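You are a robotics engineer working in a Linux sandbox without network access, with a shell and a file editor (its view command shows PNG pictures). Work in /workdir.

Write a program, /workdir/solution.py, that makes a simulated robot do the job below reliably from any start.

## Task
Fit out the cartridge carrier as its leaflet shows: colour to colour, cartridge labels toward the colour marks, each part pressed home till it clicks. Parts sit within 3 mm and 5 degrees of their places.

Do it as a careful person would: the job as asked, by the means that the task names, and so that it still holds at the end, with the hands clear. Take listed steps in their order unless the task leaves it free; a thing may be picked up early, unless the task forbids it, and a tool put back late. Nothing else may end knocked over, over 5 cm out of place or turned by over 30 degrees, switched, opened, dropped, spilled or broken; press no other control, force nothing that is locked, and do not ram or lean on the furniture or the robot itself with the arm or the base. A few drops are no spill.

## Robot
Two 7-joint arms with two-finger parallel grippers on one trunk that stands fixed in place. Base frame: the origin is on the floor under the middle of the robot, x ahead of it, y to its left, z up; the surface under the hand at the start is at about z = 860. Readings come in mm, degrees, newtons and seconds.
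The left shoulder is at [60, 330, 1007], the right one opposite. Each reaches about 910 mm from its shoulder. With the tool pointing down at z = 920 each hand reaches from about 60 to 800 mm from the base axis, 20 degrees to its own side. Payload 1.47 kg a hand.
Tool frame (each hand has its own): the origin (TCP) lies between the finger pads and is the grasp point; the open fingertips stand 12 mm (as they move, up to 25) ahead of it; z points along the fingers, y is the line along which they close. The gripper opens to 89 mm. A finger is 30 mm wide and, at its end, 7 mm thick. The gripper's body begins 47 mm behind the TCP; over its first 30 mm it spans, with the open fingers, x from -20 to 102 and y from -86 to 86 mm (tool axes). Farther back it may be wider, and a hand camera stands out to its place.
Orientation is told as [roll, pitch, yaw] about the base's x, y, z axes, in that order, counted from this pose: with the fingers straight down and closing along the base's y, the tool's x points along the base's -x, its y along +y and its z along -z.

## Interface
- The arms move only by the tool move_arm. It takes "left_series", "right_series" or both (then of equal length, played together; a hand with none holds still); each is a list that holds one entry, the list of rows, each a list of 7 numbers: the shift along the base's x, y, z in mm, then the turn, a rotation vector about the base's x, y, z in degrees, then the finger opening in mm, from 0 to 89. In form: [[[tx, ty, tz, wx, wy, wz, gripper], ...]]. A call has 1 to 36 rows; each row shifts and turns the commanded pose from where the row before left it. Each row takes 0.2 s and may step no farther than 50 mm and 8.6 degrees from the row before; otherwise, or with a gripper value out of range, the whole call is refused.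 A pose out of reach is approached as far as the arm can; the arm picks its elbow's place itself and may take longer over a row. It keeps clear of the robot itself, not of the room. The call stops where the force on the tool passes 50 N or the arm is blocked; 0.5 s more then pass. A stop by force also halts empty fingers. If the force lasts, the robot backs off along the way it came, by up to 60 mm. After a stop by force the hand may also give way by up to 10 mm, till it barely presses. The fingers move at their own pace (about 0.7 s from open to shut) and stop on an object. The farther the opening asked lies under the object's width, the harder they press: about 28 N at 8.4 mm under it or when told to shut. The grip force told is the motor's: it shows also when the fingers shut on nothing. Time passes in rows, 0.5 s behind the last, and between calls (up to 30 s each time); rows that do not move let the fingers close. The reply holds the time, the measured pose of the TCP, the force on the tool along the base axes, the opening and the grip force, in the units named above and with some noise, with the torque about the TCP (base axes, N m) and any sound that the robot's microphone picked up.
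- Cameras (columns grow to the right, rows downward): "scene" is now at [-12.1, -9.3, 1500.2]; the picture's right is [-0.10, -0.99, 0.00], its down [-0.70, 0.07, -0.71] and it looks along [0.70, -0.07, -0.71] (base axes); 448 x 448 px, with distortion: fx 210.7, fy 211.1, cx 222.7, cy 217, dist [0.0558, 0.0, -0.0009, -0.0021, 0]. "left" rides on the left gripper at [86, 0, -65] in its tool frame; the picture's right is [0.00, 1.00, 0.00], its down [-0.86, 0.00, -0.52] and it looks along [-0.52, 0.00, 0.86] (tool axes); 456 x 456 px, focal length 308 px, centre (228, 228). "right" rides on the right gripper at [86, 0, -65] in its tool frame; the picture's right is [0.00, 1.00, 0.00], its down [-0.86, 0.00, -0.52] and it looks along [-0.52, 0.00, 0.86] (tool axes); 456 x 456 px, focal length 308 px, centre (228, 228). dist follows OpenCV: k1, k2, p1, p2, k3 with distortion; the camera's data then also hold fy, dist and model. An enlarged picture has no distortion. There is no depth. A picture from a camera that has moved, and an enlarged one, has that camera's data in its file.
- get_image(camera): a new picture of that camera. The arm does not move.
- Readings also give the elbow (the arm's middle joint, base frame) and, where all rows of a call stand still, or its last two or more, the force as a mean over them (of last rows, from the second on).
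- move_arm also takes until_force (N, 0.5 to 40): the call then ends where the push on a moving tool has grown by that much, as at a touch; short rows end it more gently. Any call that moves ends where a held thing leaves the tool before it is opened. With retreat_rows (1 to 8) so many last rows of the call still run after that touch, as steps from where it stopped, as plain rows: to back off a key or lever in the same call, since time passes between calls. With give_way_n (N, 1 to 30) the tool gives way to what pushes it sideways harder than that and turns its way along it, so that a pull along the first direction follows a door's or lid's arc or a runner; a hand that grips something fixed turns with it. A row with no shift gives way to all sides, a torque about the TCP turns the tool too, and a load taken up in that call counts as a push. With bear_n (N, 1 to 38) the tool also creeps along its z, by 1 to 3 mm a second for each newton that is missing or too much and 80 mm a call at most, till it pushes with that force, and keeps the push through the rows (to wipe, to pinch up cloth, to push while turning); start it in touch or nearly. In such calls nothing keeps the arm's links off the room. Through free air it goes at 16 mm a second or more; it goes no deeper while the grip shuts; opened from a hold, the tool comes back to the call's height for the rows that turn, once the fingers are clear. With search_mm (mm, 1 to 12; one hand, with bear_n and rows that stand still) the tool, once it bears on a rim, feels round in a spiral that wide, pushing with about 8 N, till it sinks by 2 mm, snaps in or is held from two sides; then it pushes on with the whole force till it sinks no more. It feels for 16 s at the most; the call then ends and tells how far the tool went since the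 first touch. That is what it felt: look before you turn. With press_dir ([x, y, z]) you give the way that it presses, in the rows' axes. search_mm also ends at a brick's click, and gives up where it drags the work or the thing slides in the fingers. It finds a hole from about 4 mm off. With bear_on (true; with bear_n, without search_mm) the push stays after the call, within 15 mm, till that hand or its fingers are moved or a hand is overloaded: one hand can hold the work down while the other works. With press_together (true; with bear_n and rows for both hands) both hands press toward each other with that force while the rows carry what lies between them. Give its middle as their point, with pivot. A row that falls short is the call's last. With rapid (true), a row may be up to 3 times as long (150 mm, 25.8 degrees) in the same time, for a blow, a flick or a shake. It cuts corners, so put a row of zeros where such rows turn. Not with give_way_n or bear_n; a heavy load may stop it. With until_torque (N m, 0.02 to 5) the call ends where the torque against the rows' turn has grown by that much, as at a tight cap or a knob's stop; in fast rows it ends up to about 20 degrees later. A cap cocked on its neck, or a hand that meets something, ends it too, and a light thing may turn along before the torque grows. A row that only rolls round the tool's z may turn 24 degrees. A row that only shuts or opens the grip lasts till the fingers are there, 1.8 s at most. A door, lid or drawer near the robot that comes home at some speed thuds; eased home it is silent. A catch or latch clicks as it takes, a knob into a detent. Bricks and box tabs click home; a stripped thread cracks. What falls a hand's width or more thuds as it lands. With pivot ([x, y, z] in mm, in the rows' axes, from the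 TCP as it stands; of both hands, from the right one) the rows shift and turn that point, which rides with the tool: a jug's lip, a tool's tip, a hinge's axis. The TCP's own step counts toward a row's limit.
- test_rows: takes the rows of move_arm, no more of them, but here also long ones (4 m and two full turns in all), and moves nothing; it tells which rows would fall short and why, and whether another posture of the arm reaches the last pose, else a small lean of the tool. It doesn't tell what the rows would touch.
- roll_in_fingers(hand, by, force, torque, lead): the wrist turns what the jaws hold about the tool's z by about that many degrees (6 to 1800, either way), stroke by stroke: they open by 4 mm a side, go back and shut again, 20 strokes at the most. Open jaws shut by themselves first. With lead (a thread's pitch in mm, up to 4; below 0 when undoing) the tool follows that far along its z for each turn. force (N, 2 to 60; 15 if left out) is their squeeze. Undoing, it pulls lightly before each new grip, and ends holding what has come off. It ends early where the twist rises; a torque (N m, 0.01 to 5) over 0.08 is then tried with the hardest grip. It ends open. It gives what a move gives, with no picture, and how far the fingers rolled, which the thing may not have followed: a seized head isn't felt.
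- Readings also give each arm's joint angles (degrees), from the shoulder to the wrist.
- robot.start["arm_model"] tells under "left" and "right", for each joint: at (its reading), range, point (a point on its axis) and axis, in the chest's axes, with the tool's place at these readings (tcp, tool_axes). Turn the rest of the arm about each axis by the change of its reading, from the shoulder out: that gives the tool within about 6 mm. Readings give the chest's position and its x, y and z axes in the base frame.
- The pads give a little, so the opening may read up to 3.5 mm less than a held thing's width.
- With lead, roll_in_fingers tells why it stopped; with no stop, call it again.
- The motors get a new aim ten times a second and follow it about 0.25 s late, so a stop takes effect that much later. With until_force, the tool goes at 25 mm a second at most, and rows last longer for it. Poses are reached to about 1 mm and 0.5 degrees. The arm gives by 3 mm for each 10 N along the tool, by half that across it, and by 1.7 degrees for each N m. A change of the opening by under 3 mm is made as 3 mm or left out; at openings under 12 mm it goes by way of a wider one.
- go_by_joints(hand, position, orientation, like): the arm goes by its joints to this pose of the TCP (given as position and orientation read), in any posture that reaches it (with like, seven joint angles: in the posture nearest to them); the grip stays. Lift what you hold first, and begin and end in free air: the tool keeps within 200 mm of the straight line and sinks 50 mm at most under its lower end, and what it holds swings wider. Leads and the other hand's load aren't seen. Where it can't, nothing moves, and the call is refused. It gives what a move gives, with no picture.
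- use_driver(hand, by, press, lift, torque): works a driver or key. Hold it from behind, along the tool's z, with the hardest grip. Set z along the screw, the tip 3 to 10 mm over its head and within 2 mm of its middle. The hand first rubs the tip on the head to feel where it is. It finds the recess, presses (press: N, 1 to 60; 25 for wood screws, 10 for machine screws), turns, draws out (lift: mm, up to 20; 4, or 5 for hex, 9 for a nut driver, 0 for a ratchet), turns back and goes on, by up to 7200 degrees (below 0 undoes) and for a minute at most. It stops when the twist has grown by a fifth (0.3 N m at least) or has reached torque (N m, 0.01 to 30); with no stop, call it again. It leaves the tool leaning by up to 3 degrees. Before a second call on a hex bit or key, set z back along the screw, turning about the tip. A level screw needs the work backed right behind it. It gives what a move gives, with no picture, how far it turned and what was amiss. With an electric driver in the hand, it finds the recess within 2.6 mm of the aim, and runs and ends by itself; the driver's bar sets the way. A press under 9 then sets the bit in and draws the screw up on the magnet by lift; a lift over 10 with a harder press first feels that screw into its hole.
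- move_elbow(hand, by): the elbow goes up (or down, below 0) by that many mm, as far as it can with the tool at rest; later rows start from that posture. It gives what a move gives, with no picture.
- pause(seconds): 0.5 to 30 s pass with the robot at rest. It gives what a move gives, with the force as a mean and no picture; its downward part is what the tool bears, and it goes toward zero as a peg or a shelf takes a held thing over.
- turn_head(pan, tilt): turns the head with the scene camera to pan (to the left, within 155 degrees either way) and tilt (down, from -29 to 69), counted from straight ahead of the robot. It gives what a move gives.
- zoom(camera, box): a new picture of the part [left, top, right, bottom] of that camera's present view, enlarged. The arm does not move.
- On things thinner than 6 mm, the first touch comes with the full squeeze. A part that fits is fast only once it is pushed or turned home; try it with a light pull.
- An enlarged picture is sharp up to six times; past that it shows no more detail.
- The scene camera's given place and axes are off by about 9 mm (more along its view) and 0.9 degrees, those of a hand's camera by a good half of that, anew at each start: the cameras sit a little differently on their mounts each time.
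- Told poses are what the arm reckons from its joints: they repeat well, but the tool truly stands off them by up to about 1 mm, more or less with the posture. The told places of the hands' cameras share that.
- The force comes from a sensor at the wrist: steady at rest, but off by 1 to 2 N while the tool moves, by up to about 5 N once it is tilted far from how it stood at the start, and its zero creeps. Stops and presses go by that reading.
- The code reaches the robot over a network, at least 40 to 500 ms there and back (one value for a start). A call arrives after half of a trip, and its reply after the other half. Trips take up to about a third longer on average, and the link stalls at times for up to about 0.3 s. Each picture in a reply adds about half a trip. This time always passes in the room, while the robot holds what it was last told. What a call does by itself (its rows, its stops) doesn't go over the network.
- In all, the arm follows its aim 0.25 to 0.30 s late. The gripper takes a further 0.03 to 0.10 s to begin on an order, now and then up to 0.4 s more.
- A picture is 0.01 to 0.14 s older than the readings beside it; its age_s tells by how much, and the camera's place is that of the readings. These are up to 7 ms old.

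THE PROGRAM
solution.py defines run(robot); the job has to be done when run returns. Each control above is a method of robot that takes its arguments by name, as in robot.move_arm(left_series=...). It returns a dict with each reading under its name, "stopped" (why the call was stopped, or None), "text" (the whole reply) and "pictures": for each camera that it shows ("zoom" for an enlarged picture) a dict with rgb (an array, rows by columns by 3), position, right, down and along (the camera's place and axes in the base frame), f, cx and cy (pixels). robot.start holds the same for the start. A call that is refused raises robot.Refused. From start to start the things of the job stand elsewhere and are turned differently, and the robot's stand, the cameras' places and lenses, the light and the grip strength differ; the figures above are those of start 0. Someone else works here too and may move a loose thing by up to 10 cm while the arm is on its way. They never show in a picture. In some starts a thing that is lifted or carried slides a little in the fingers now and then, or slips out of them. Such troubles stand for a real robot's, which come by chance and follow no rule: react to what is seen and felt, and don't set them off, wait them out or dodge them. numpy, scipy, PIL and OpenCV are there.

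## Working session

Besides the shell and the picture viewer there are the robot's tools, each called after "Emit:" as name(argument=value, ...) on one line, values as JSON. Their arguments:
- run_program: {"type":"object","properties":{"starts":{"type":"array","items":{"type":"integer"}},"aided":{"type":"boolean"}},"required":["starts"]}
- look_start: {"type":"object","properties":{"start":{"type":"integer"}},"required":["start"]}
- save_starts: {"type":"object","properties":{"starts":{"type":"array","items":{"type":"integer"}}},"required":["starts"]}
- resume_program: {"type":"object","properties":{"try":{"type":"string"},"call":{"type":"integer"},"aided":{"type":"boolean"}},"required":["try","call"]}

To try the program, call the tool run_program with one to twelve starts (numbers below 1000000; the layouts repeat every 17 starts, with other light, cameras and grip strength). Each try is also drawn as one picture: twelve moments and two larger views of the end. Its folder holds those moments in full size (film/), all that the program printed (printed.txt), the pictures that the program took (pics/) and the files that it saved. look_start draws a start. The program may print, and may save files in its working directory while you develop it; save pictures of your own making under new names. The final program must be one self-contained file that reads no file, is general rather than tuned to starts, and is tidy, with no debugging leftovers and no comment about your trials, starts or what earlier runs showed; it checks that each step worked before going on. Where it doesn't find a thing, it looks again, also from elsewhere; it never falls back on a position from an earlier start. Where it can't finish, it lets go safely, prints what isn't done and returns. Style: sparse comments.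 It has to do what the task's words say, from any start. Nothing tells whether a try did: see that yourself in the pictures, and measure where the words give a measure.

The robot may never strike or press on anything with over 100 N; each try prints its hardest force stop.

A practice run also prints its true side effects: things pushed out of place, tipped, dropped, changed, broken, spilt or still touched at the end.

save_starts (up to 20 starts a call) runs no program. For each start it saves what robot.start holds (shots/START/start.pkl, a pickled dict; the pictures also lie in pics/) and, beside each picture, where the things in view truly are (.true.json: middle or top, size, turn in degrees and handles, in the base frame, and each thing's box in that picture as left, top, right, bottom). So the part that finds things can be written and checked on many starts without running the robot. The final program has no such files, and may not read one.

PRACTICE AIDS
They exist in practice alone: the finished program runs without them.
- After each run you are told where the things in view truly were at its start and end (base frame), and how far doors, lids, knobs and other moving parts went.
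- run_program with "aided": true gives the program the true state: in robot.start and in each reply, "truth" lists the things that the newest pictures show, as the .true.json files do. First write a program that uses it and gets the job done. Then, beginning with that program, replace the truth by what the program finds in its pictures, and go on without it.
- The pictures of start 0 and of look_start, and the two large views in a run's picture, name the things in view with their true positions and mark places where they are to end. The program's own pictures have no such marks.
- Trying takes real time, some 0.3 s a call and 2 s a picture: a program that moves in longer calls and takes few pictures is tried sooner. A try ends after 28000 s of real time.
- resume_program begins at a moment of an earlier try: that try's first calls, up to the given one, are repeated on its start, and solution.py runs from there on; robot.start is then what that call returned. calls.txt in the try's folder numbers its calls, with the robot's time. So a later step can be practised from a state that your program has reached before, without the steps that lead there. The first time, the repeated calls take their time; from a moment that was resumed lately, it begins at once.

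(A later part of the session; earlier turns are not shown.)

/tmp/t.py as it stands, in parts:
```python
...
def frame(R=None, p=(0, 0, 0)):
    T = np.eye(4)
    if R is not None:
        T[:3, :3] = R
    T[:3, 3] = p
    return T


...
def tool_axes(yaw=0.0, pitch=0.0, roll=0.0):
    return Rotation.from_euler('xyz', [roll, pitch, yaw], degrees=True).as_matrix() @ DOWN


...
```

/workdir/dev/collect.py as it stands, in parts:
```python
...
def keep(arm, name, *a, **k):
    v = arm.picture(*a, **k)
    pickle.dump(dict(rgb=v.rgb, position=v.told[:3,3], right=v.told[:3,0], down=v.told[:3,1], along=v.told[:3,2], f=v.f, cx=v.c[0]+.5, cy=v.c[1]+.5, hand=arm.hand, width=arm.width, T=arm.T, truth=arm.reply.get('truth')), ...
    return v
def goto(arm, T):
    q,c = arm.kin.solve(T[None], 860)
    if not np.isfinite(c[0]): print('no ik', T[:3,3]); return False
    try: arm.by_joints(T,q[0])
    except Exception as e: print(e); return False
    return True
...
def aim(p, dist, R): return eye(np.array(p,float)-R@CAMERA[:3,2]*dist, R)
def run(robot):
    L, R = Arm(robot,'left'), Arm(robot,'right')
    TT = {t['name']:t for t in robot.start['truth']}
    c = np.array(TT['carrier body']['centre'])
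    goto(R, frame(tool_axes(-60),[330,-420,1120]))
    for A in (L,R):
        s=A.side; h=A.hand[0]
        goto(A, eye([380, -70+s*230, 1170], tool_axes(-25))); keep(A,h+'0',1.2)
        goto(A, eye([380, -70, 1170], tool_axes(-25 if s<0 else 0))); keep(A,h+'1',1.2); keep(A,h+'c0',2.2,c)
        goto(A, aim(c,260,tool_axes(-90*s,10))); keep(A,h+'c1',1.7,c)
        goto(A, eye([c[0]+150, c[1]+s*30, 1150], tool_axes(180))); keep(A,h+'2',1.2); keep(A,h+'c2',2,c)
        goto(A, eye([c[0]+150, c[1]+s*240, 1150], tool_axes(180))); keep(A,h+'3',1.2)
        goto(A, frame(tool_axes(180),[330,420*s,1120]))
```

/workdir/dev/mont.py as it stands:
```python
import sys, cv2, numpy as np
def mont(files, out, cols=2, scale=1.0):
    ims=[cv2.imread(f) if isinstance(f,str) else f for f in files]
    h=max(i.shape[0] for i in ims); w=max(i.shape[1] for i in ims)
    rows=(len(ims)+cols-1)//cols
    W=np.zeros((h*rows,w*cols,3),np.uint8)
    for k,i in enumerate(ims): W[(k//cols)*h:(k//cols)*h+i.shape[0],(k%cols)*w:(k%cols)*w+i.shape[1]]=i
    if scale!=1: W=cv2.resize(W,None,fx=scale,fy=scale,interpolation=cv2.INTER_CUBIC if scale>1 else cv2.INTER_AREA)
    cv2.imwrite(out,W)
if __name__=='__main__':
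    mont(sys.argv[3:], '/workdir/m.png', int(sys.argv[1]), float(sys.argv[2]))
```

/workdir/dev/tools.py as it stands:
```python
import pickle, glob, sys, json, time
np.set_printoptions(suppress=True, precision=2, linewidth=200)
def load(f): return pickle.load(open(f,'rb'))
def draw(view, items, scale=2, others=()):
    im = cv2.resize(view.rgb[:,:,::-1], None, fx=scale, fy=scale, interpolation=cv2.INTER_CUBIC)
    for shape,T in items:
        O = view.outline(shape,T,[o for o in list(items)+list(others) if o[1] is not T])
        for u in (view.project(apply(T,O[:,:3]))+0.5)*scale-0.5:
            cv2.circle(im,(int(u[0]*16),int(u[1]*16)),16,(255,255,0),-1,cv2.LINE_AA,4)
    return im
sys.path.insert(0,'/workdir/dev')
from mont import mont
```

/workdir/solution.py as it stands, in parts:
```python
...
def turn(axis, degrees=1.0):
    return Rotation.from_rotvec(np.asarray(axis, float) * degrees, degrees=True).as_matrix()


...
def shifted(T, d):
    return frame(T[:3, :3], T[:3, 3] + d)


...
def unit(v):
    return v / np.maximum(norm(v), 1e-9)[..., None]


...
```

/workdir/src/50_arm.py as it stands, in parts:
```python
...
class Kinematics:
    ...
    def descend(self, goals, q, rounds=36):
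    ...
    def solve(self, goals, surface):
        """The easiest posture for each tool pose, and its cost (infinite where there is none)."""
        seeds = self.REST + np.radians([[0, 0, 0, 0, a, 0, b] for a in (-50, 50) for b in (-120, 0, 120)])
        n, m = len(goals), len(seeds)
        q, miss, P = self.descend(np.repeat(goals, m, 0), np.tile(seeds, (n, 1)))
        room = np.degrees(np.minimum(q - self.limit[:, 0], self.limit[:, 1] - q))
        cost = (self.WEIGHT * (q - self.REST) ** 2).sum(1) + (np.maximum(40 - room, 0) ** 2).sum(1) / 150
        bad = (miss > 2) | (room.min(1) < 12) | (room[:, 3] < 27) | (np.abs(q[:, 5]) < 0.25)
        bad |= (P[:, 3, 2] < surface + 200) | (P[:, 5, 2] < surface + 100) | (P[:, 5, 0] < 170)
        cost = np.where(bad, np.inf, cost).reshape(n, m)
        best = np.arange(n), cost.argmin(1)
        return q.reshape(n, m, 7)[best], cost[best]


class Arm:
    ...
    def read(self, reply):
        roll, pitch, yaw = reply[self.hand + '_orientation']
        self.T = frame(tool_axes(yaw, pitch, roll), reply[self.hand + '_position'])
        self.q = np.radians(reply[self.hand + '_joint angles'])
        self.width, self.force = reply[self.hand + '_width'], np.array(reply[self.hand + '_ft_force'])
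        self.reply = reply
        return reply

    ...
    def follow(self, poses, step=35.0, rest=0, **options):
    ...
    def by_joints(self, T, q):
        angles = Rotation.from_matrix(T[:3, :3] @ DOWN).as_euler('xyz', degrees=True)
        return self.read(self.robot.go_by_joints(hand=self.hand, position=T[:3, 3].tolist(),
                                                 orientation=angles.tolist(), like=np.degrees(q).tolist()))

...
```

Emit:
run_program(starts=[0,1,2], aided=true)

```text
start 0: the program ran to its end; ended at 24 s after 22 calls; force stops 0; side effects: none; picture: runs/006_start0/film.png
truly, at the start (base frame, mm): print head middle [509.0, -341.0, 874.0], turned 102.0 degrees; strip sensor middle [503.0, -237.0, 874.0], turned -176.0 degrees; black cartridge middle [803.0, 18.0, 873.0], turned -177.0 degrees; grey cartridge middle [532.0, 78.0, 875.0], turned 75.0 degrees; blue cartridge middle [694.0, -64.0, 892.0], turned 21.0 degrees; pink cartridge middle [599.0, 108.0, 875.0], turned 10.0 degrees; yellow cartridge middle [537.0, 169.0, 875.0], turned 22.0 degrees; black tube connector middle [640.0, -317.0, 872.0], turned -173.0 degrees; grey tube connector middle [689.0, -388.0, 872.0], turned 172.0 degrees; blue tube connector middle [580.0, -296.0, 872.0], turned -21.0 degrees; pink tube connector middle [455.0, -120.0, 866.0], turned -129.0 degrees; yellow tube connector middle [610.0, -378.0, 872.0], turned -180.0 degrees; clamp bar middle [518.0, -100.0, 872.0], turned -90.0 degrees; green job board middle [596.0, -100.0, 867.0], turned -90.0 degrees; carrier body middle [621.0, -115.0, 903.0], turned -90.0 degrees; teal t-shirt middle [608.0, 330.0, 882.0], its own corners (two of the hem, then the upper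 outer ends) [[557.0, 307.0, 863.0], [612.0, 336.0, 862.0], [640.0, 268.0, 861.0], [564.0, 445.0, 861.0]], the middle of its top edge [653.0, 365.0, 862.0], 22% lying open
truly, at the end (base frame, mm): print head middle [509.0, -341.0, 874.0], turned 102.0 degrees; strip sensor middle [503.0, -237.0, 874.0], turned -176.0 degrees; black cartridge middle [803.0, 18.0, 873.0], turned -177.0 degrees; grey cartridge middle [532.0, 78.0, 875.0], turned 75.0 degrees; blue cartridge middle [694.0, -64.0, 892.0], turned 21.0 degrees; pink cartridge middle [599.0, 108.0, 875.0], turned 10.0 degrees; yellow cartridge middle [537.0, 169.0, 875.0], turned 22.0 degrees; black tube connector middle [640.0, -317.0, 872.0], turned -173.0 degrees; grey tube connector middle [689.0, -388.0, 872.0], turned 172.0 degrees; blue tube connector middle [580.0, -296.0, 872.0], turned -21.0 degrees; pink tube connector middle [455.0, -120.0, 866.0], turned -129.0 degrees; yellow tube connector middle [610.0, -378.0, 872.0], turned -180.0 degrees; clamp bar middle [518.0, -100.0, 872.0], turned -90.0 degrees; teal t-shirt middle [608.0, 330.0, 882.0], its own corners (two of the hem, then the upper outer ends) [[557.0, 307.0, 863.0], [612.0, 336.0, 862.0], [640.0, 268.0, 861.0], [564.0, 445.0, 861.0]], the middle of its top edge [653.0, 365.0, 862.0], 22% lying open; folded teal t-shirt middle [611.0, -544.0, 891.0], turned -89.0 degrees; folded teal t-shirt middle [621.0, -540.0, 870.0], turned -91.0 degrees
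no ik [ 457.94246969  123.65482949 1105.        ]
no ik [ 621.          -94.81718504 1066.62859507]
no ik [ 685.  -85. 1085.]
no ik [ 685.  125. 1085.]
no ik [ 685. -145. 1085.]

start 1: the program ran to its end; ended at 39 s after 24 calls; force stops 0; side effects: none; picture: runs/006_start1/film.png
truly, at the start (base frame, mm): print head middle [606.0, -273.0, 874.0], turned 112.0 degrees; strip sensor middle [568.0, -208.0, 874.0], turned 164.0 degrees; black cartridge middle [589.0, 142.0, 879.0], turned -39.0 degrees; grey cartridge middle [468.0, -2.0, 875.0], turned 152.0 degrees; blue cartridge middle [469.0, 171.0, 875.0], turned 157.0 degrees; pink cartridge middle [518.0, 168.0, 875.0], turned -8.0 degrees; yellow cartridge middle [503.0, -84.0, 875.0], turned 169.0 degrees; black tube connector middle [499.0, -211.0, 872.0], turned -106.0 degrees; grey tube connector middle [546.0, 91.0, 872.0], turned 8.0 degrees; blue tube connector middle [502.0, -174.0, 872.0], turned -52.0 degrees; pink tube connector middle [665.0, -166.0, 874.0], turned 179.0 degrees; yellow tube connector middle [632.0, -147.0, 872.0], turned 25.0 degrees; clamp bar middle [644.0, -11.0, 872.0], turned 89.0 degrees; green job board middle [546.0, -50.0, 867.0], turned -90.0 degrees; carrier body middle [571.0, -65.0, 903.0], turned -90.0 degrees; teal t-shirt middle [558.0, 380.0, 882.0], its own corners (two of the hem, then the upper outer ends) [[507.0, 357.0, 863.0], [562.0, 386.0, 862.0], [590.0, 318.0, 861.0], [514.0, 495.0, 861.0]], the middle of its top edge [603.0, 415.0, 862.0], 22% lying open
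truly, at the end (base frame, mm): print head middle [606.0, -273.0, 874.0], turned 112.0 degrees; strip sensor middle [568.0, -208.0, 874.0], turned 164.0 degrees; black cartridge middle [589.0, 142.0, 879.0], turned -39.0 degrees; grey cartridge middle [468.0, -2.0, 875.0], turned 152.0 degrees; blue cartridge middle [469.0, 171.0, 875.0], turned 157.0 degrees; pink cartridge middle [518.0, 168.0, 875.0], turned -8.0 degrees; yellow cartridge middle [503.0, -84.0, 875.0], turned 169.0 degrees; black tube connector middle [499.0, -211.0, 872.0], turned -106.0 degrees; grey tube connector middle [546.0, 91.0, 872.0], turned 8.0 degrees; blue tube connector middle [502.0, -174.0, 872.0], turned -52.0 degrees; pink tube connector middle [665.0, -166.0, 874.0], turned 179.0 degrees; yellow tube connector middle [632.0, -147.0, 872.0], turned 25.0 degrees; clamp bar middle [644.0, -11.0, 872.0], turned 89.0 degrees; teal t-shirt middle [558.0, 380.0, 882.0], its own corners (two of the hem, then the upper outer ends) [[507.0, 357.0, 863.0], [562.0, 386.0, 862.0], [590.0, 318.0, 861.0], [514.0, 495.0, 861.0]], the middle of its top edge [603.0, 415.0, 862.0], 22% lying open; folded teal t-shirt middle [561.0, -494.0, 891.0], turned -89.0 degrees; folded teal t-shirt middle [571.0, -490.0, 870.0], turned -91.0 degrees
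no ik [ 457.94246969  123.65482949 1105.        ]
no ik [ 571.          -44.81718504 1066.62859507]
no ik [ 635.  -35. 1085.]

start 2: the program ran to its end; ended at 28 s after 24 calls; force stops 0; side effects: none; picture: runs/006_start2/film.png
truly, at the start (base frame, mm): print head middle [482.0, -209.0, 874.0], turned 153.0 degrees; strip sensor middle [636.0, -97.0, 874.0], turned 156.0 degrees; black cartridge middle [638.0, 130.0, 879.0], turned -67.0 degrees; grey cartridge middle [457.0, 94.0, 875.0], turned -154.0 degrees; blue cartridge middle [510.0, 214.0, 875.0], turned 80.0 degrees; pink cartridge middle [601.0, 210.0, 892.0], turned -95.0 degrees; yellow cartridge middle [653.0, 33.0, 892.0], turned 171.0 degrees; black tube connector middle [615.0, -233.0, 872.0], turned -19.0 degrees; grey tube connector middle [586.0, -312.0, 872.0], turned 15.0 degrees; blue tube connector middle [417.0, -332.0, 871.0], turned -161.0 degrees; pink tube connector middle [504.0, -151.0, 872.0], turned -108.0 degrees; yellow tube connector middle [473.0, -153.0, 872.0], turned -79.0 degrees; clamp bar middle [468.0, -50.0, 872.0], turned -90.0 degrees; green job board middle [546.0, -50.0, 867.0], turned -90.0 degrees; carrier body middle [571.0, -65.0, 903.0], turned -90.0 degrees; teal t-shirt middle [558.0, 380.0, 882.0], its own corners (two of the hem, then the upper outer ends) [[507.0, 357.0, 863.0], [562.0, 386.0, 862.0], [590.0, 318.0, 861.0], [514.0, 495.0, 861.0]], the middle of its top edge [603.0, 415.0, 862.0], 22% lying open
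truly, at the end (base frame, mm): print head middle [482.0, -209.0, 874.0], turned 153.0 degrees; strip sensor middle [636.0, -97.0, 874.0], turned 156.0 degrees; black cartridge middle [638.0, 130.0, 879.0], turned -67.0 degrees; grey cartridge middle [457.0, 94.0, 875.0], turned -154.0 degrees; blue cartridge middle [510.0, 214.0, 875.0], turned 80.0 degrees; pink cartridge middle [601.0, 210.0, 892.0], turned -95.0 degrees; yellow cartridge middle [653.0, 33.0, 892.0], turned 171.0 degrees; black tube connector middle [615.0, -233.0, 872.0], turned -19.0 degrees; grey tube connector middle [586.0, -312.0, 872.0], turned 15.0 degrees; blue tube connector middle [417.0, -332.0, 871.0], turned -161.0 degrees; pink tube connector middle [504.0, -151.0, 872.0], turned -108.0 degrees; yellow tube connector middle [473.0, -153.0, 872.0], turned -79.0 degrees; clamp bar middle [468.0, -50.0, 872.0], turned -90.0 degrees; teal t-shirt middle [558.0, 380.0, 882.0], its own corners (two of the hem, then the upper outer ends) [[507.0, 357.0, 863.0], [562.0, 386.0, 862.0], [590.0, 318.0, 861.0], [514.0, 495.0, 861.0]], the middle of its top edge [603.0, 415.0, 862.0], 22% lying open; folded teal t-shirt middle [561.0, -494.0, 891.0], turned -89.0 degrees; folded teal t-shirt middle [571.0, -490.0, 870.0], turned -91.0 degrees
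no ik [ 457.94246969  123.65482949 1105.        ]
no ik [ 571.          -44.81718504 1066.62859507]
no ik [ 635.  -35. 1085.]
```

```bash
cd /workdir; cat > dev/t.sh <<'E'
#!/bin/bash
# run a dev script with all sources
cd /workdir; cat src/*.py dev/tools.py "$1" > /tmp/t_$$.py; shift; OMP_NUM_THREADS=1 OPENBLAS_NUM_THREADS=1 python3 /tmp/t_$$.py "$@"; rm /tmp/t_$$.py
E
chmod +x dev/t.sh; cat >> dev/tools.py <<'E'
class Fake:
    def __init__(s, n=0): s.start=load(f'/workdir/shots/{n}/start.pkl')
E
cat > /tmp/a.py <<'E'
L,R=Arm(Fake(),'left'),Arm(Fake(),'right')
np.set_printoptions(precision=0)
for A,p,y,pi in ((L,[458,123,1105],-25,0),(L,[571,-45,1066],-90,10),(L,[635,-35,1085],180,0),(R,[685,-145,1085],180,0),(R,[635,-60,930],-90,0),(R,[635,-60,930],90,0),(R,[635,-60,1030],90,0),(R,[330,-100,880],90,-65),(L,[330,0,880],-90,-65),(L,[330,0,880],0,0),(R,[330,0,880],0,0),(R,[330,0,880],20,0),(R,[330,0,880],-20,0)):
    k=A.kin; T=frame(tool_axes(y,pi),p)
    seeds = k.REST + np.radians([[0, 0, 0, 0, a, 0, b] for a in (-50, 50) for b in (-120, 0, 120)])
    q,m,P=k.descend(np.tile(T,(6,1,1)),seeds); i=m.argmin()
    qq,c=k.solve(T[None],860)
    print(A.hand,p,y,pi,m,np.degrees(q[i]),P[i,3],'|',np.degrees(qq[0]),'%.1f'%c[0])
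E
dev/t.sh /tmp/a.py; cd runs/006_start1;  python3 -c "
import pickle,sys; sys.path.insert(0,'/workdir/dev'); from mont import mont
mont([pickle.load(open(n+'.pkl','rb'))['rgb'][:,:,::-1].copy() for n in 'l1 l3 lc0 r0 r1 r2 r3 rc1'.split()],'/workdir/m.png',4)"
```

```text
left [458, 123, 1105] -25 0 [11. 10. 33. 11. 33. 33.] [  35.   -5.   -7.  100.   -1.   85. -175.] [  83.  321. 1303.] | [  34.   -5.   -7.  100.   -1.   85. -175.] inf
left [571, -45, 1066] -90 10 [273.  14.  14. 273.  13.  14.] [ 43.  46.  -9.  34.  -2. 105. 126.] [ 272.  158. 1125.] | [  28.   51.   41.   30.  -39.  111. -175.] inf
left [635, -35, 1085] 180 0 [40. 42. 44. 43. 40. 42.] [32. 44.  0. 36. -0. 99. 32.] [ 296.  180. 1109.] | [32. 45.  0. 35. -0. 99. 32.] inf
right [685, -145, 1085] 180 0 [13. 12. 12. 12. 13. 12.] [ 17.  45.  -1.  33.   1. 101.  16.] [ 319. -253. 1132.] | [ 17.  45.  -1.  32.   1. 102.  16.] inf
right [635, -60, 930] -90 0 [  0.   0. 470.   0.   0. 472.] [ 22.  35.   4.  75.  -3.  71. -63.] [ 253. -247. 1217.] | [ 22.  35.   4.  75.  -3.  71. -63.] 0.4
right [635, -60, 930] 90 0 [ 213.    0.    0. 1632.    0.    0.] [ 29.  35.  -5.  75.   3.  71. 113.] [ 247. -233. 1217.] | [ 29.  35.  -5.  75.   3.  71. 113.] 0.9
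right [635, -60, 1030] 90 0 [ 247.   79.    0. 1027.    0.    0.] [ 28.  36.  -5.  57.   3.  88. 114.] [ 251. -234. 1214.] | [ 28.  36.  -5.  57.   3.  88. 114.] 1.0
right [330, -100, 880] 90 -65 [  0.   0.   0. 809.   0.   0.] [ 15. -11.  -7. 162.  84.  63.  32.] [  59. -337. 1304.] | [ 114.  -50. -119.  144. -134.  -30. -145.] inf
left [330, 0, 880] -90 -65 [  0.   0.   0. 826.   0.   0.] [ 27.  -4.   3. 155. 104.  54.  32.] [  85.  314. 1303.] | [  17.   26.   -2.  148.  -78.  -64. -173.] inf
left [330, 0, 880] 0 0 [  0.   0. 288.   0.   0. 287.] [  40.   -1.   11.  134.    0.   48. -130.] [  88.  294. 1301.] | [  40.   -1.   11.  134.    0.   48. -130.] 1.4
right [330, 0, 880] 0 0 [  0.   0. 287.   0.   0. 286.] [  40.   -1.   11.  134.    0.   48. -130.] [  88. -294. 1301.] | [  40.   -1.   11.  134.    0.   48. -130.] 1.4
right [330, 0, 880] 20 0 [  0.   0. 183.   0.   0. 183.] [  41.   -1.   10.  134.    0.   48. -150.] [  88. -294. 1301.] | [  41.   -1.   10.  134.    0.   48. -150.] 3.1
right [330, 0, 880] -20 0 [  0.   0. 391.   0.   0. 386.] [  39.   -1.   11.  134.    0.   48. -110.] [  88. -294. 1301.] | [  39.   -1.   11.  134.    0.   48. -110.] 1.1
```

View /workdir/m.png

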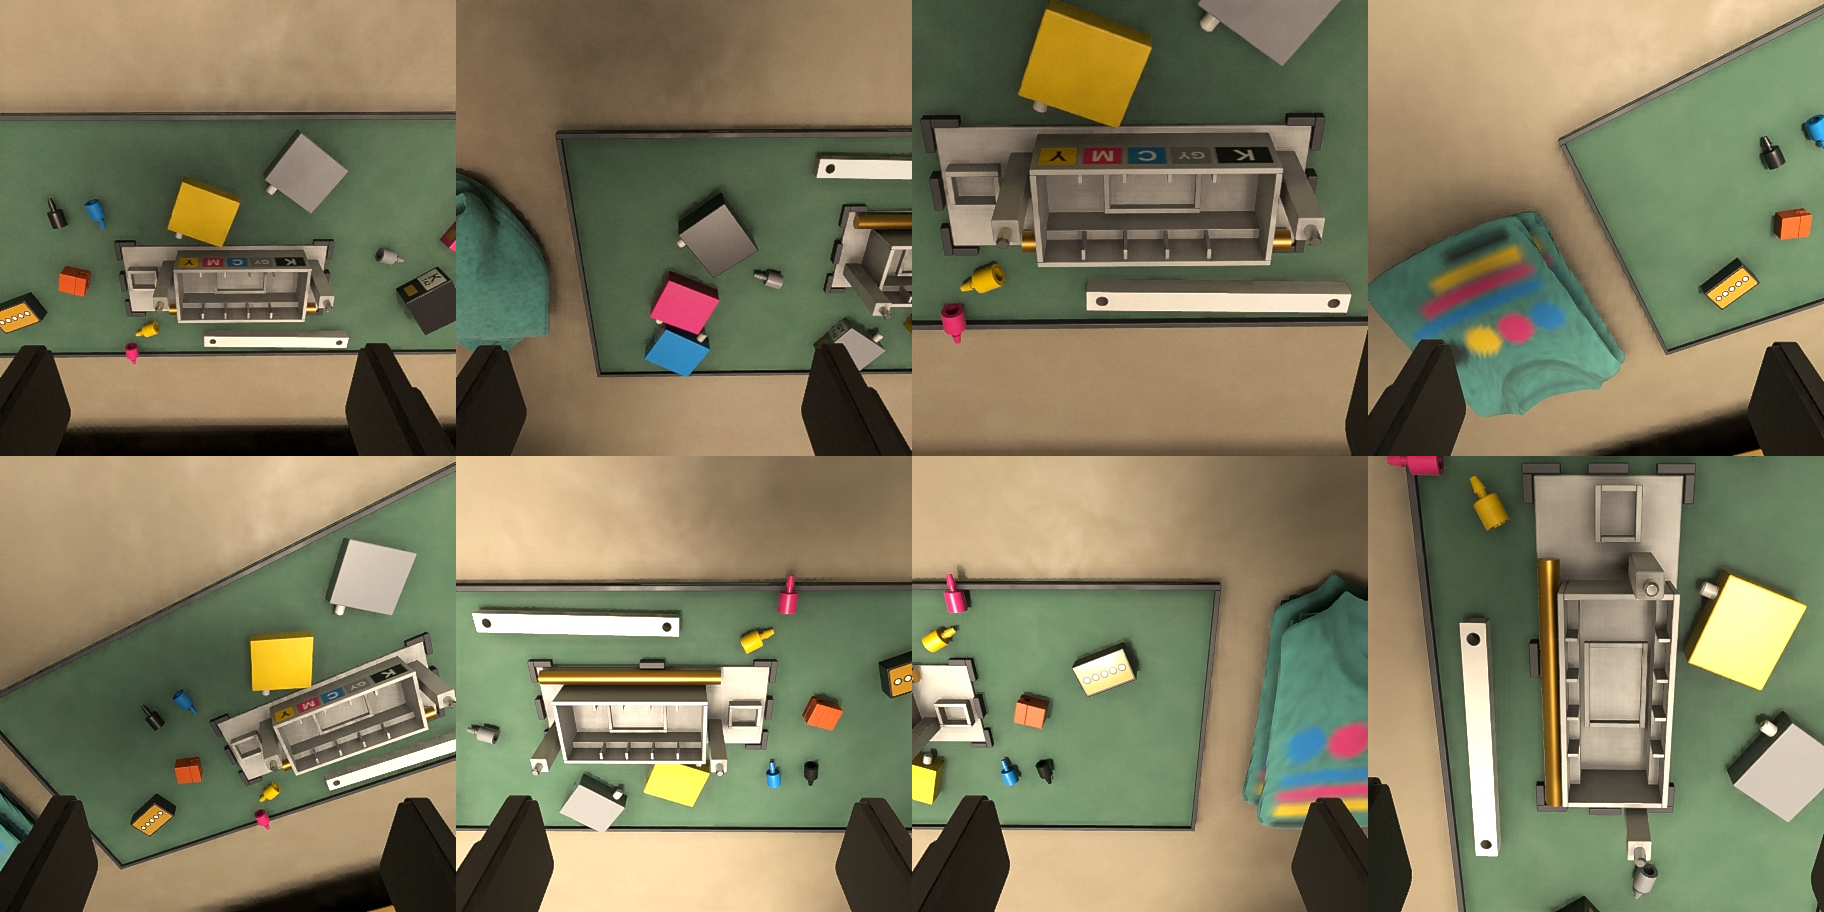

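```bash
cd /workdir; sed -i 's/(room\[:, 3\] < 27)/(q[:, 3] < 0.6)/; s/P\[:, 5, 2\] < surface + 100/P[:, 5, 2] < surface + 80/' src/50_arm.py
python3 - <<'E'
s=open('/workdir/dev/collect.py').read()
s=s[:s.index('def run(robot)')]+'''
def look(A, p, yaw, dist):
    p=np.array(p,float); out=unit((p-A.kin.point[0])*[1,1,0])
    Ts=[aim(p,dist*k,turn(np.cross(out,Z),lean)@tool_axes(yaw+dy)) for lean in (0,10,20,30) for k in (1,.85) for dy in (0,20,-20)]
    q,c=A.kin.solve(np.array(Ts),860)
    i=np.flatnonzero(c<8)
    if not len(i): print('none',p,yaw); return False
    try: A.by_joints(Ts[i[0]],q[i[0]])
    except Exception as e: print(e); return False
    return True
def run(robot):
    L, R = Arm(robot,'left'), Arm(robot,'right')
    TT = {t['name']:t for t in robot.start['truth']}
    c = np.array(TT['carrier body']['centre'])
    goto(R, frame(tool_axes(-60),[330,-420,1120]))
    for A in (L,R):
        s=A.side; h=A.hand[0]
        look(A, [570,-70+s*220,866], 10*s, 350); keep(A,h+'0',1.15)
        look(A, [570,-70,866], 10*s, 350); keep(A,h+'1',1.15); keep(A,h+'c0',2.2,c)
        look(A, c, -90*s,260); keep(A,h+'c1',1.7,c)
        look(A, c+[-20,0,-37], 180,320); keep(A,h+'2',1.15); keep(A,h+'c2',2,c)
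        look(A, c+[-20,s*230,-37], 180,320); keep(A,h+'3',1.15)
        for n in (('grey cartridge','pink cartridge') if s>0 else ('strip sensor','print head','clamp bar','pink tube connector','grey tube connector')):
            if n not in TT: continue
            p=np.array(TT[n]['centre'])
            for j,yaw in enumerate((-100,100)):
                if look(A,p,yaw,215): keep(A,n.replace(' ','_')+str(j),{'r':6,'d':4.5,'e':3.2}[n[-1]] if 'bar' not in n else 1.6,p)
        A.follow([shifted(A.T,[0,0,60])])
        goto(A, frame(tool_axes(180),[330,420*s,1120]))
'''
open('/workdir/dev/collect.py','w').write(s)
E
cat src/10* src/20* src/30* src/50* dev/collect.py > solution.py
```

```text
(no output)
```

Emit:
run_program(starts=[0,2,4,5,8,13], aided=true)

```text
start 0: the program ran to its end; ended at 95 s after 57 calls; force stops 0; side effects: none; picture: runs/007_start0/film.png
truly, at the start (base frame, mm): print head middle [509.0, -341.0, 874.0], turned 102.0 degrees; strip sensor middle [503.0, -237.0, 874.0], turned -176.0 degrees; black cartridge middle [803.0, 18.0, 873.0], turned -177.0 degrees; grey cartridge middle [532.0, 78.0, 875.0], turned 75.0 degrees; blue cartridge middle [694.0, -64.0, 892.0], turned 21.0 degrees; pink cartridge middle [599.0, 108.0, 875.0], turned 10.0 degrees; yellow cartridge middle [537.0, 169.0, 875.0], turned 22.0 degrees; black tube connector middle [640.0, -317.0, 872.0], turned -173.0 degrees; grey tube connector middle [689.0, -388.0, 872.0], turned 172.0 degrees; blue tube connector middle [580.0, -296.0, 872.0], turned -21.0 degrees; pink tube connector middle [455.0, -120.0, 866.0], turned -129.0 degrees; yellow tube connector middle [610.0, -378.0, 872.0], turned -180.0 degrees; clamp bar middle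 [518.0, -100.0, 872.0], turned -90.0 degrees; green job board middle [596.0, -100.0, 867.0], turned -90.0 degrees; carrier body middle [621.0, -115.0, 903.0], turned -90.0 degrees; teal t-shirt middle [608.0, 330.0, 882.0], its own corners (two of the hem, then the upper outer ends) [[557.0, 307.0, 863.0], [612.0, 336.0, 862.0], [640.0, 268.0, 861.0], [564.0, 445.0, 861.0]], the middle of its top edge [653.0, 365.0, 862.0], 22% lying open
truly, at the end (base frame, mm): print head middle [509.0, -341.0, 874.0], turned 102.0 degrees; strip sensor middle [503.0, -237.0, 874.0], turned -176.0 degrees; black cartridge middle [803.0, 18.0, 873.0], turned -177.0 degrees; grey cartridge middle [532.0, 78.0, 875.0], turned 75.0 degrees; blue cartridge middle [694.0, -64.0, 892.0], turned 21.0 degrees; pink cartridge middle [599.0, 108.0, 875.0], turned 10.0 degrees; yellow cartridge middle [537.0, 169.0, 875.0], turned 22.0 degrees; grey tube connector middle [689.0, -388.0, 872.0], turned 172.0 degrees; pink tube connector middle [455.0, -120.0, 866.0], turned -129.0 degrees; clamp bar middle [518.0, -100.0, 872.0], turned -90.0 degrees; teal t-shirt middle [608.0, 330.0, 882.0], its own corners (two of the hem, then the upper outer ends) [[557.0, 307.0, 863.0], [612.0, 336.0, 862.0], [640.0, 268.0, 861.0], [564.0, 445.0, 861.0]], the middle of its top edge [653.0, 365.0, 862.0], 22% lying open; folded teal t-shirt middle [611.0, -544.0, 891.0], turned -89.0 degrees; folded teal t-shirt middle [621.0, -540.0, 870.0], turned -91.0 degrees

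start 2: the program ran to its end; ended at 94 s after 57 calls; force stops 0; side effects: none; picture: runs/007_start2/film.png
truly, at the start (base frame, mm): print head middle [482.0, -209.0, 874.0], turned 153.0 degrees; strip sensor middle [636.0, -97.0, 874.0], turned 156.0 degrees; black cartridge middle [638.0, 130.0, 879.0], turned -67.0 degrees; grey cartridge middle [457.0, 94.0, 875.0], turned -154.0 degrees; blue cartridge middle [510.0, 214.0, 875.0], turned 80.0 degrees; pink cartridge middle [601.0, 210.0, 892.0], turned -95.0 degrees; yellow cartridge middle [653.0, 33.0, 892.0], turned 171.0 degrees; black tube connector middle [615.0, -233.0, 872.0], turned -19.0 degrees; grey tube connector middle [586.0, -312.0, 872.0], turned 15.0 degrees; blue tube connector middle [417.0, -332.0, 871.0], turned -161.0 degrees; pink tube connector middle [504.0, -151.0, 872.0], turned -108.0 degrees; yellow tube connector middle [473.0, -153.0, 872.0], turned -79.0 degrees; clamp bar middle [468.0, -50.0, 872.0], turned -90.0 degrees; green job board middle [546.0, -50.0, 867.0], turned -90.0 degrees; carrier body middle [571.0, -65.0, 903.0], turned -90.0 degrees; teal t-shirt middle [558.0, 380.0, 882.0], its own corners (two of the hem, then the upper outer ends) [[507.0, 357.0, 863.0], [562.0, 386.0, 862.0], [590.0, 318.0, 861.0], [514.0, 495.0, 861.0]], the middle of its top edge [603.0, 415.0, 862.0], 22% lying open
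truly, at the end (base frame, mm): print head middle [482.0, -209.0, 874.0], turned 153.0 degrees; strip sensor middle [636.0, -97.0, 874.0], turned 156.0 degrees; black cartridge middle [638.0, 130.0, 879.0], turned -67.0 degrees; grey cartridge middle [457.0, 94.0, 875.0], turned -154.0 degrees; blue cartridge middle [510.0, 214.0, 875.0], turned 80.0 degrees; pink cartridge middle [601.0, 210.0, 892.0], turned -95.0 degrees; yellow cartridge middle [653.0, 33.0, 892.0], turned 171.0 degrees; black tube connector middle [615.0, -233.0, 872.0], turned -19.0 degrees; grey tube connector middle [586.0, -312.0, 872.0], turned 15.0 degrees; blue tube connector middle [417.0, -332.0, 871.0], turned -161.0 degrees; pink tube connector middle [504.0, -151.0, 872.0], turned -108.0 degrees; yellow tube connector middle [473.0, -153.0, 872.0], turned -79.0 degrees; clamp bar middle [468.0, -50.0, 872.0], turned -90.0 degrees; teal t-shirt middle [558.0, 380.0, 882.0], its own corners (two of the hem, then the upper outer ends) [[507.0, 357.0, 863.0], [562.0, 386.0, 862.0], [590.0, 318.0, 861.0], [514.0, 495.0, 861.0]], the middle of its top edge [603.0, 415.0, 862.0], 22% lying open; folded teal t-shirt middle [561.0, -494.0, 891.0], turned -89.0 degrees; folded teal t-shirt middle [571.0, -490.0, 870.0], turned -91.0 degrees

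start 4: the program ran to its end; ended at 96 s after 57 calls; force stops 0; side effects: none; picture: runs/007_start4/film.png
truly, at the start (base frame, mm): print head middle [452.0, -231.0, 874.0], turned 169.0 degrees; strip sensor middle [502.0, -135.0, 874.0], turned 72.0 degrees; black cartridge middle [525.0, 72.0, 879.0], turned 94.0 degrees; grey cartridge middle [469.0, 67.0, 875.0], turned 23.0 degrees; blue cartridge middle [468.0, 214.0, 875.0], turned -108.0 degrees; pink cartridge middle [690.0, 80.0, 872.0], turned 0.0 degrees; yellow cartridge middle [634.0, 168.0, 875.0], turned -1.0 degrees; black tube connector middle [499.0, -341.0, 872.0], turned -30.0 degrees; grey tube connector middle [687.0, -277.0, 866.0], turned -45.0 degrees; blue tube connector middle [446.0, -177.0, 872.0], turned -154.0 degrees; pink tube connector middle [545.0, -210.0, 872.0], turned -171.0 degrees; yellow tube connector middle [614.0, -228.0, 872.0], turned -44.0 degrees; clamp bar middle [468.0, -50.0, 872.0], turned -90.0 degrees; green job board middle [546.0, -50.0, 867.0], turned -90.0 degrees; carrier body middle [571.0, -65.0, 903.0], turned -90.0 degrees
truly, at the end (base frame, mm): print head middle [452.0, -231.0, 874.0], turned 169.0 degrees; strip sensor middle [502.0, -135.0, 874.0], turned 72.0 degrees; black cartridge middle [525.0, 72.0, 879.0], turned 94.0 degrees; grey cartridge middle [469.0, 67.0, 875.0], turned 23.0 degrees; blue cartridge middle [468.0, 214.0, 875.0], turned -108.0 degrees; pink cartridge middle [690.0, 80.0, 872.0], turned 0.0 degrees; yellow cartridge middle [634.0, 168.0, 875.0], turned -1.0 degrees; grey tube connector middle [687.0, -277.0, 866.0], turned -45.0 degrees; blue tube connector middle [446.0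, -177.0, 872.0], turned -154.0 degrees; pink tube connector middle [545.0, -210.0, 872.0], turned -171.0 degrees; yellow tube connector middle [614.0, -228.0, 872.0], turned -44.0 degrees; clamp bar middle [468.0, -50.0, 872.0], turned -90.0 degrees; teal t-shirt middle [558.0, 380.0, 882.0], its own corners (two of the hem, then the upper outer ends) [[507.0, 357.0, 863.0], [562.0, 386.0, 862.0], [590.0, 318.0, 861.0], [514.0, 495.0, 861.0]], the middle of its top edge [603.0, 415.0, 862.0], 22% lying open; folded teal t-shirt middle [561.0, -494.0, 891.0], turned -89.0 degrees; folded teal t-shirt middle [571.0, -490.0, 870.0], turned -91.0 degrees

start 5: the program ran to its end; ended at 116 s after 57 calls; force stops 0; side effects: none; picture: runs/007_start5/film.png
truly, at the start (base frame, mm): print head middle [587.0, -258.0, 874.0], turned 49.0 degrees; strip sensor middle [687.0, -197.0, 868.0], turned 173.0 degrees; black cartridge middle [689.0, 112.0, 886.0], turned 179.0 degrees; grey cartridge middle [619.0, 112.0, 875.0], turned -116.0 degrees; blue cartridge middle [456.0, 150.0, 875.0], turned -64.0 degrees; pink cartridge middle [504.0, 21.0, 875.0], turned -161.0 degrees; yellow cartridge middle [492.0, -162.0, 875.0], turned 161.0 degrees; black tube connector middle [450.0, -337.0, 872.0], turned -79.0 degrees; grey tube connector middle [559.0, -308.0, 872.0], turned 147.0 degrees; blue tube connector middle [458.0, -19.0, 872.0], turned 80.0 degrees; pink tube connector middle [456.0, -83.0, 872.0], turned -27.0 degrees; yellow tube connector middle [511.0, -238.0, 872.0], turned 23.0 degrees; clamp bar middle [405.0, -257.0, 866.0], turned 96.0 degrees; green job board middle [546.0, -50.0, 867.0], turned -90.0 degrees; carrier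 body middle [571.0, -65.0, 903.0], turned -90.0 degrees; folded teal t-shirt middle [561.0, -494.0, 891.0], turned -89.0 degrees
truly, at the end (base frame, mm): print head middle [587.0, -258.0, 874.0], turned 49.0 degrees; strip sensor middle [687.0, -197.0, 868.0], turned 173.0 degrees; black cartridge middle [689.0, 112.0, 886.0], turned 179.0 degrees; grey cartridge middle [619.0, 112.0, 875.0], turned -116.0 degrees; blue cartridge middle [456.0, 150.0, 875.0], turned -64.0 degrees; pink cartridge middle [504.0, 21.0, 875.0], turned -161.0 degrees; yellow cartridge middle [492.0, -162.0, 875.0], turned 161.0 degrees; black tube connector middle [450.0, -337.0, 872.0], turned -79.0 degrees; grey tube connector middle [559.0, -308.0, 872.0], turned 147.0 degrees; blue tube connector middle [458.0, -19.0, 872.0], turned 80.0 degrees; pink tube connector middle [456.0, -83.0, 872.0], turned -27.0 degrees; yellow tube connector middle [511.0, -238.0, 872.0], turned 23.0 degrees; clamp bar middle [405.0, -257.0, 866.0], turned 96.0 degrees; teal t-shirt middle [558.0, 380.0, 882.0], its own corners (two of the hem, then the upper outer ends) [[507.0, 357.0, 863.0], [562.0, 386.0, 862.0], [590.0, 318.0, 861.0], [514.0, 495.0, 861.0]], the middle of its top edge [603.0, 415.0, 862.0], 22% lying open; folded teal t-shirt middle [561.0, -494.0, 891.0], turned -89.0 degrees; folded teal t-shirt middle [571.0, -490.0, 870.0], turned -91.0 degrees

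start 8: the program ran to its end; ended at 122 s after 57 calls; force stops 0; side effects: none; picture: runs/007_start8/film.png
truly, at the start (base frame, mm): print head middle [475.0, -288.0, 874.0], turned 56.0 degrees; strip sensor middle [690.0, -193.0, 868.0], turned 125.0 degrees; black cartridge middle [449.0, 97.0, 879.0], turned 14.0 degrees; grey cartridge middle [694.0, -74.0, 872.0], turned 1.0 degrees; blue cartridge middle [637.0, 150.0, 875.0], turned 95.0 degrees; pink cartridge middle [634.0, 14.0, 875.0], turned -6.0 degrees; yellow cartridge middle [534.0, 138.0, 875.0], turned -71.0 degrees; black tube connector middle [374.0, -37.0, 866.0], turned 69.0 degrees; grey tube connector middle [521.0, -344.0, 872.0], turned 165.0 degrees; blue tube connector middle [470.0, -202.0, 872.0], turned 117.0 degrees; pink tube connector middle [417.0, -193.0, 871.0], turned -180.0 degrees; yellow tube connector middle [569.0, -332.0, 872.0], turned 28.0 degrees; clamp bar middle [445.0, -91.0, 872.0], turned -83.0 degrees; carrier body middle [571.0, -65.0, 903.0], turned -90.0 degrees; green job board middle [546.0, -50.0, 867.0], turned -90.0 degrees; cartridge carrier leaflet middle [830.0, 175.0, 1082.0], turned -90.0 degrees
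truly, at the end (base frame, mm): print head middle [475.0, -288.0, 874.0], turned 56.0 degrees; strip sensor middle [690.0, -193.0, 868.0], turned 125.0 degrees; black cartridge middle [449.0, 97.0, 879.0], turned 14.0 degrees; grey cartridge middle [694.0, -74.0, 872.0], turned 1.0 degrees; blue cartridge middle [637.0, 150.0, 875.0], turned 95.0 degrees; pink cartridge middle [634.0, 14.0, 875.0], turned -6.0 degrees; yellow cartridge middle [534.0, 138.0, 875.0], turned -71.0 degrees; black tube connector middle [374.0, -37.0, 866.0], turned 69.0 degrees; grey tube connector middle [521.0, -344.0, 872.0], turned 165.0 degrees; clamp bar middle [445.0, -91.0, 872.0], turned -83.0 degrees; teal t-shirt middle [558.0, 380.0, 882.0], its own corners (two of the hem, then the upper outer ends) [[507.0, 357.0, 863.0], [562.0, 386.0, 862.0], [590.0, 318.0, 861.0], [514.0, 495.0, 861.0]], the middle of its top edge [603.0, 415.0, 862.0], 22% lying open; folded teal t-shirt middle [561.0, -494.0, 891.0], turned -89.0 degrees; folded teal t-shirt middle [571.0, -490.0, 870.0], turned -91.0 degrees

start 13: the program ran to its end; ended at 124 s after 57 calls; force stops 0; side effects: none; picture: runs/007_start13/film.png
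truly, at the start (base frame, mm): print head middle [474.0, -287.0, 874.0], turned -23.0 degrees; strip sensor middle [646.0, -122.0, 874.0], turned 140.0 degrees; black cartridge middle [643.0, -17.0, 892.0], turned -26.0 degrees; grey cartridge middle [472.0, -170.0, 875.0], turned -89.0 degrees; blue cartridge middle [487.0, 91.0, 875.0], turned 55.0 degrees; pink cartridge middle [538.0, 237.0, 875.0], turned -72.0 degrees; yellow cartridge middle [579.0, 144.0, 875.0], turned -17.0 degrees; black tube connector middle [683.0, -320.0, 866.0], turned 151.0 degrees; grey tube connector middle [544.0, -232.0, 872.0], turned -53.0 degrees; blue tube connector middle [402.0, -215.0, 866.0], turned -80.0 degrees; pink tube connector middle [501.0, -124.0, 872.0], turned -164.0 degrees; yellow tube connector middle [402.0, -108.0, 866.0], turned 179.0 degrees; clamp bar middle [468.0, -50.0, 872.0], turned -90.0 degrees; carrier body middle [571.0, -65.0, 903.0], turned -90.0 degrees; green job board middle [546.0, -50.0, 867.0], turned -90.0 degrees; cartridge carrier leaflet middle [829.0, 169.0, 1082.0], turned -90.0 degrees
truly, at the end (base frame, mm): print head middle [474.0, -287.0, 874.0], turned -23.0 degrees; strip sensor middle [646.0, -122.0, 874.0], turned 140.0 degrees; black cartridge middle [643.0, -17.0, 892.0], turned -26.0 degrees; grey cartridge middle [472.0, -170.0, 875.0], turned -89.0 degrees; blue cartridge middle [487.0, 91.0, 875.0], turned 55.0 degrees; pink cartridge middle [538.0, 237.0, 875.0], turned -72.0 degrees; yellow cartridge middle [579.0, 144.0, 875.0], turned -17.0 degrees; grey tube connector middle [544.0, -232.0, 872.0], turned -53.0 degrees; blue tube connector middle [402.0, -215.0, 866.0], turned -80.0 degrees; pink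 tube connector middle [501.0, -124.0, 872.0], turned -164.0 degrees; yellow tube connector middle [402.0, -108.0, 866.0], turned 179.0 degrees; clamp bar middle [468.0, -50.0, 872.0], turned -90.0 degrees; teal t-shirt middle [558.0, 380.0, 882.0], its own corners (two of the hem, then the upper outer ends) [[507.0, 357.0, 863.0], [562.0, 386.0, 862.0], [590.0, 318.0, 861.0], [514.0, 495.0, 861.0]], the middle of its top edge [603.0, 415.0, 862.0], 22% lying open; folded teal t-shirt middle [561.0, -494.0, 891.0], turned -89.0 degrees; folded teal t-shirt middle [571.0, -490.0, 870.0], turned -91.0 degrees
```

```bash
cd /workdir
cat > /tmp/a.py <<'E'
fs=['0/grey_cartridge0','0/pink_cartridge1','2/pink_cartridge0','4/pink_cartridge1','0/strip_sensor0','0/strip_sensor1','5/strip_sensor1','13/clamp_bar0','0/pink_tube_connector0','8/pink_tube_connector1','4/grey_tube_connector0','5/grey_tube_connector1']
mont([load(f'runs/007_start{f}.pkl')['rgb'][:,:,::-1].copy() for f in fs],'m.png',4,0.9)
E
dev/t.sh /tmp/a.py
```

```text
(no output)
```

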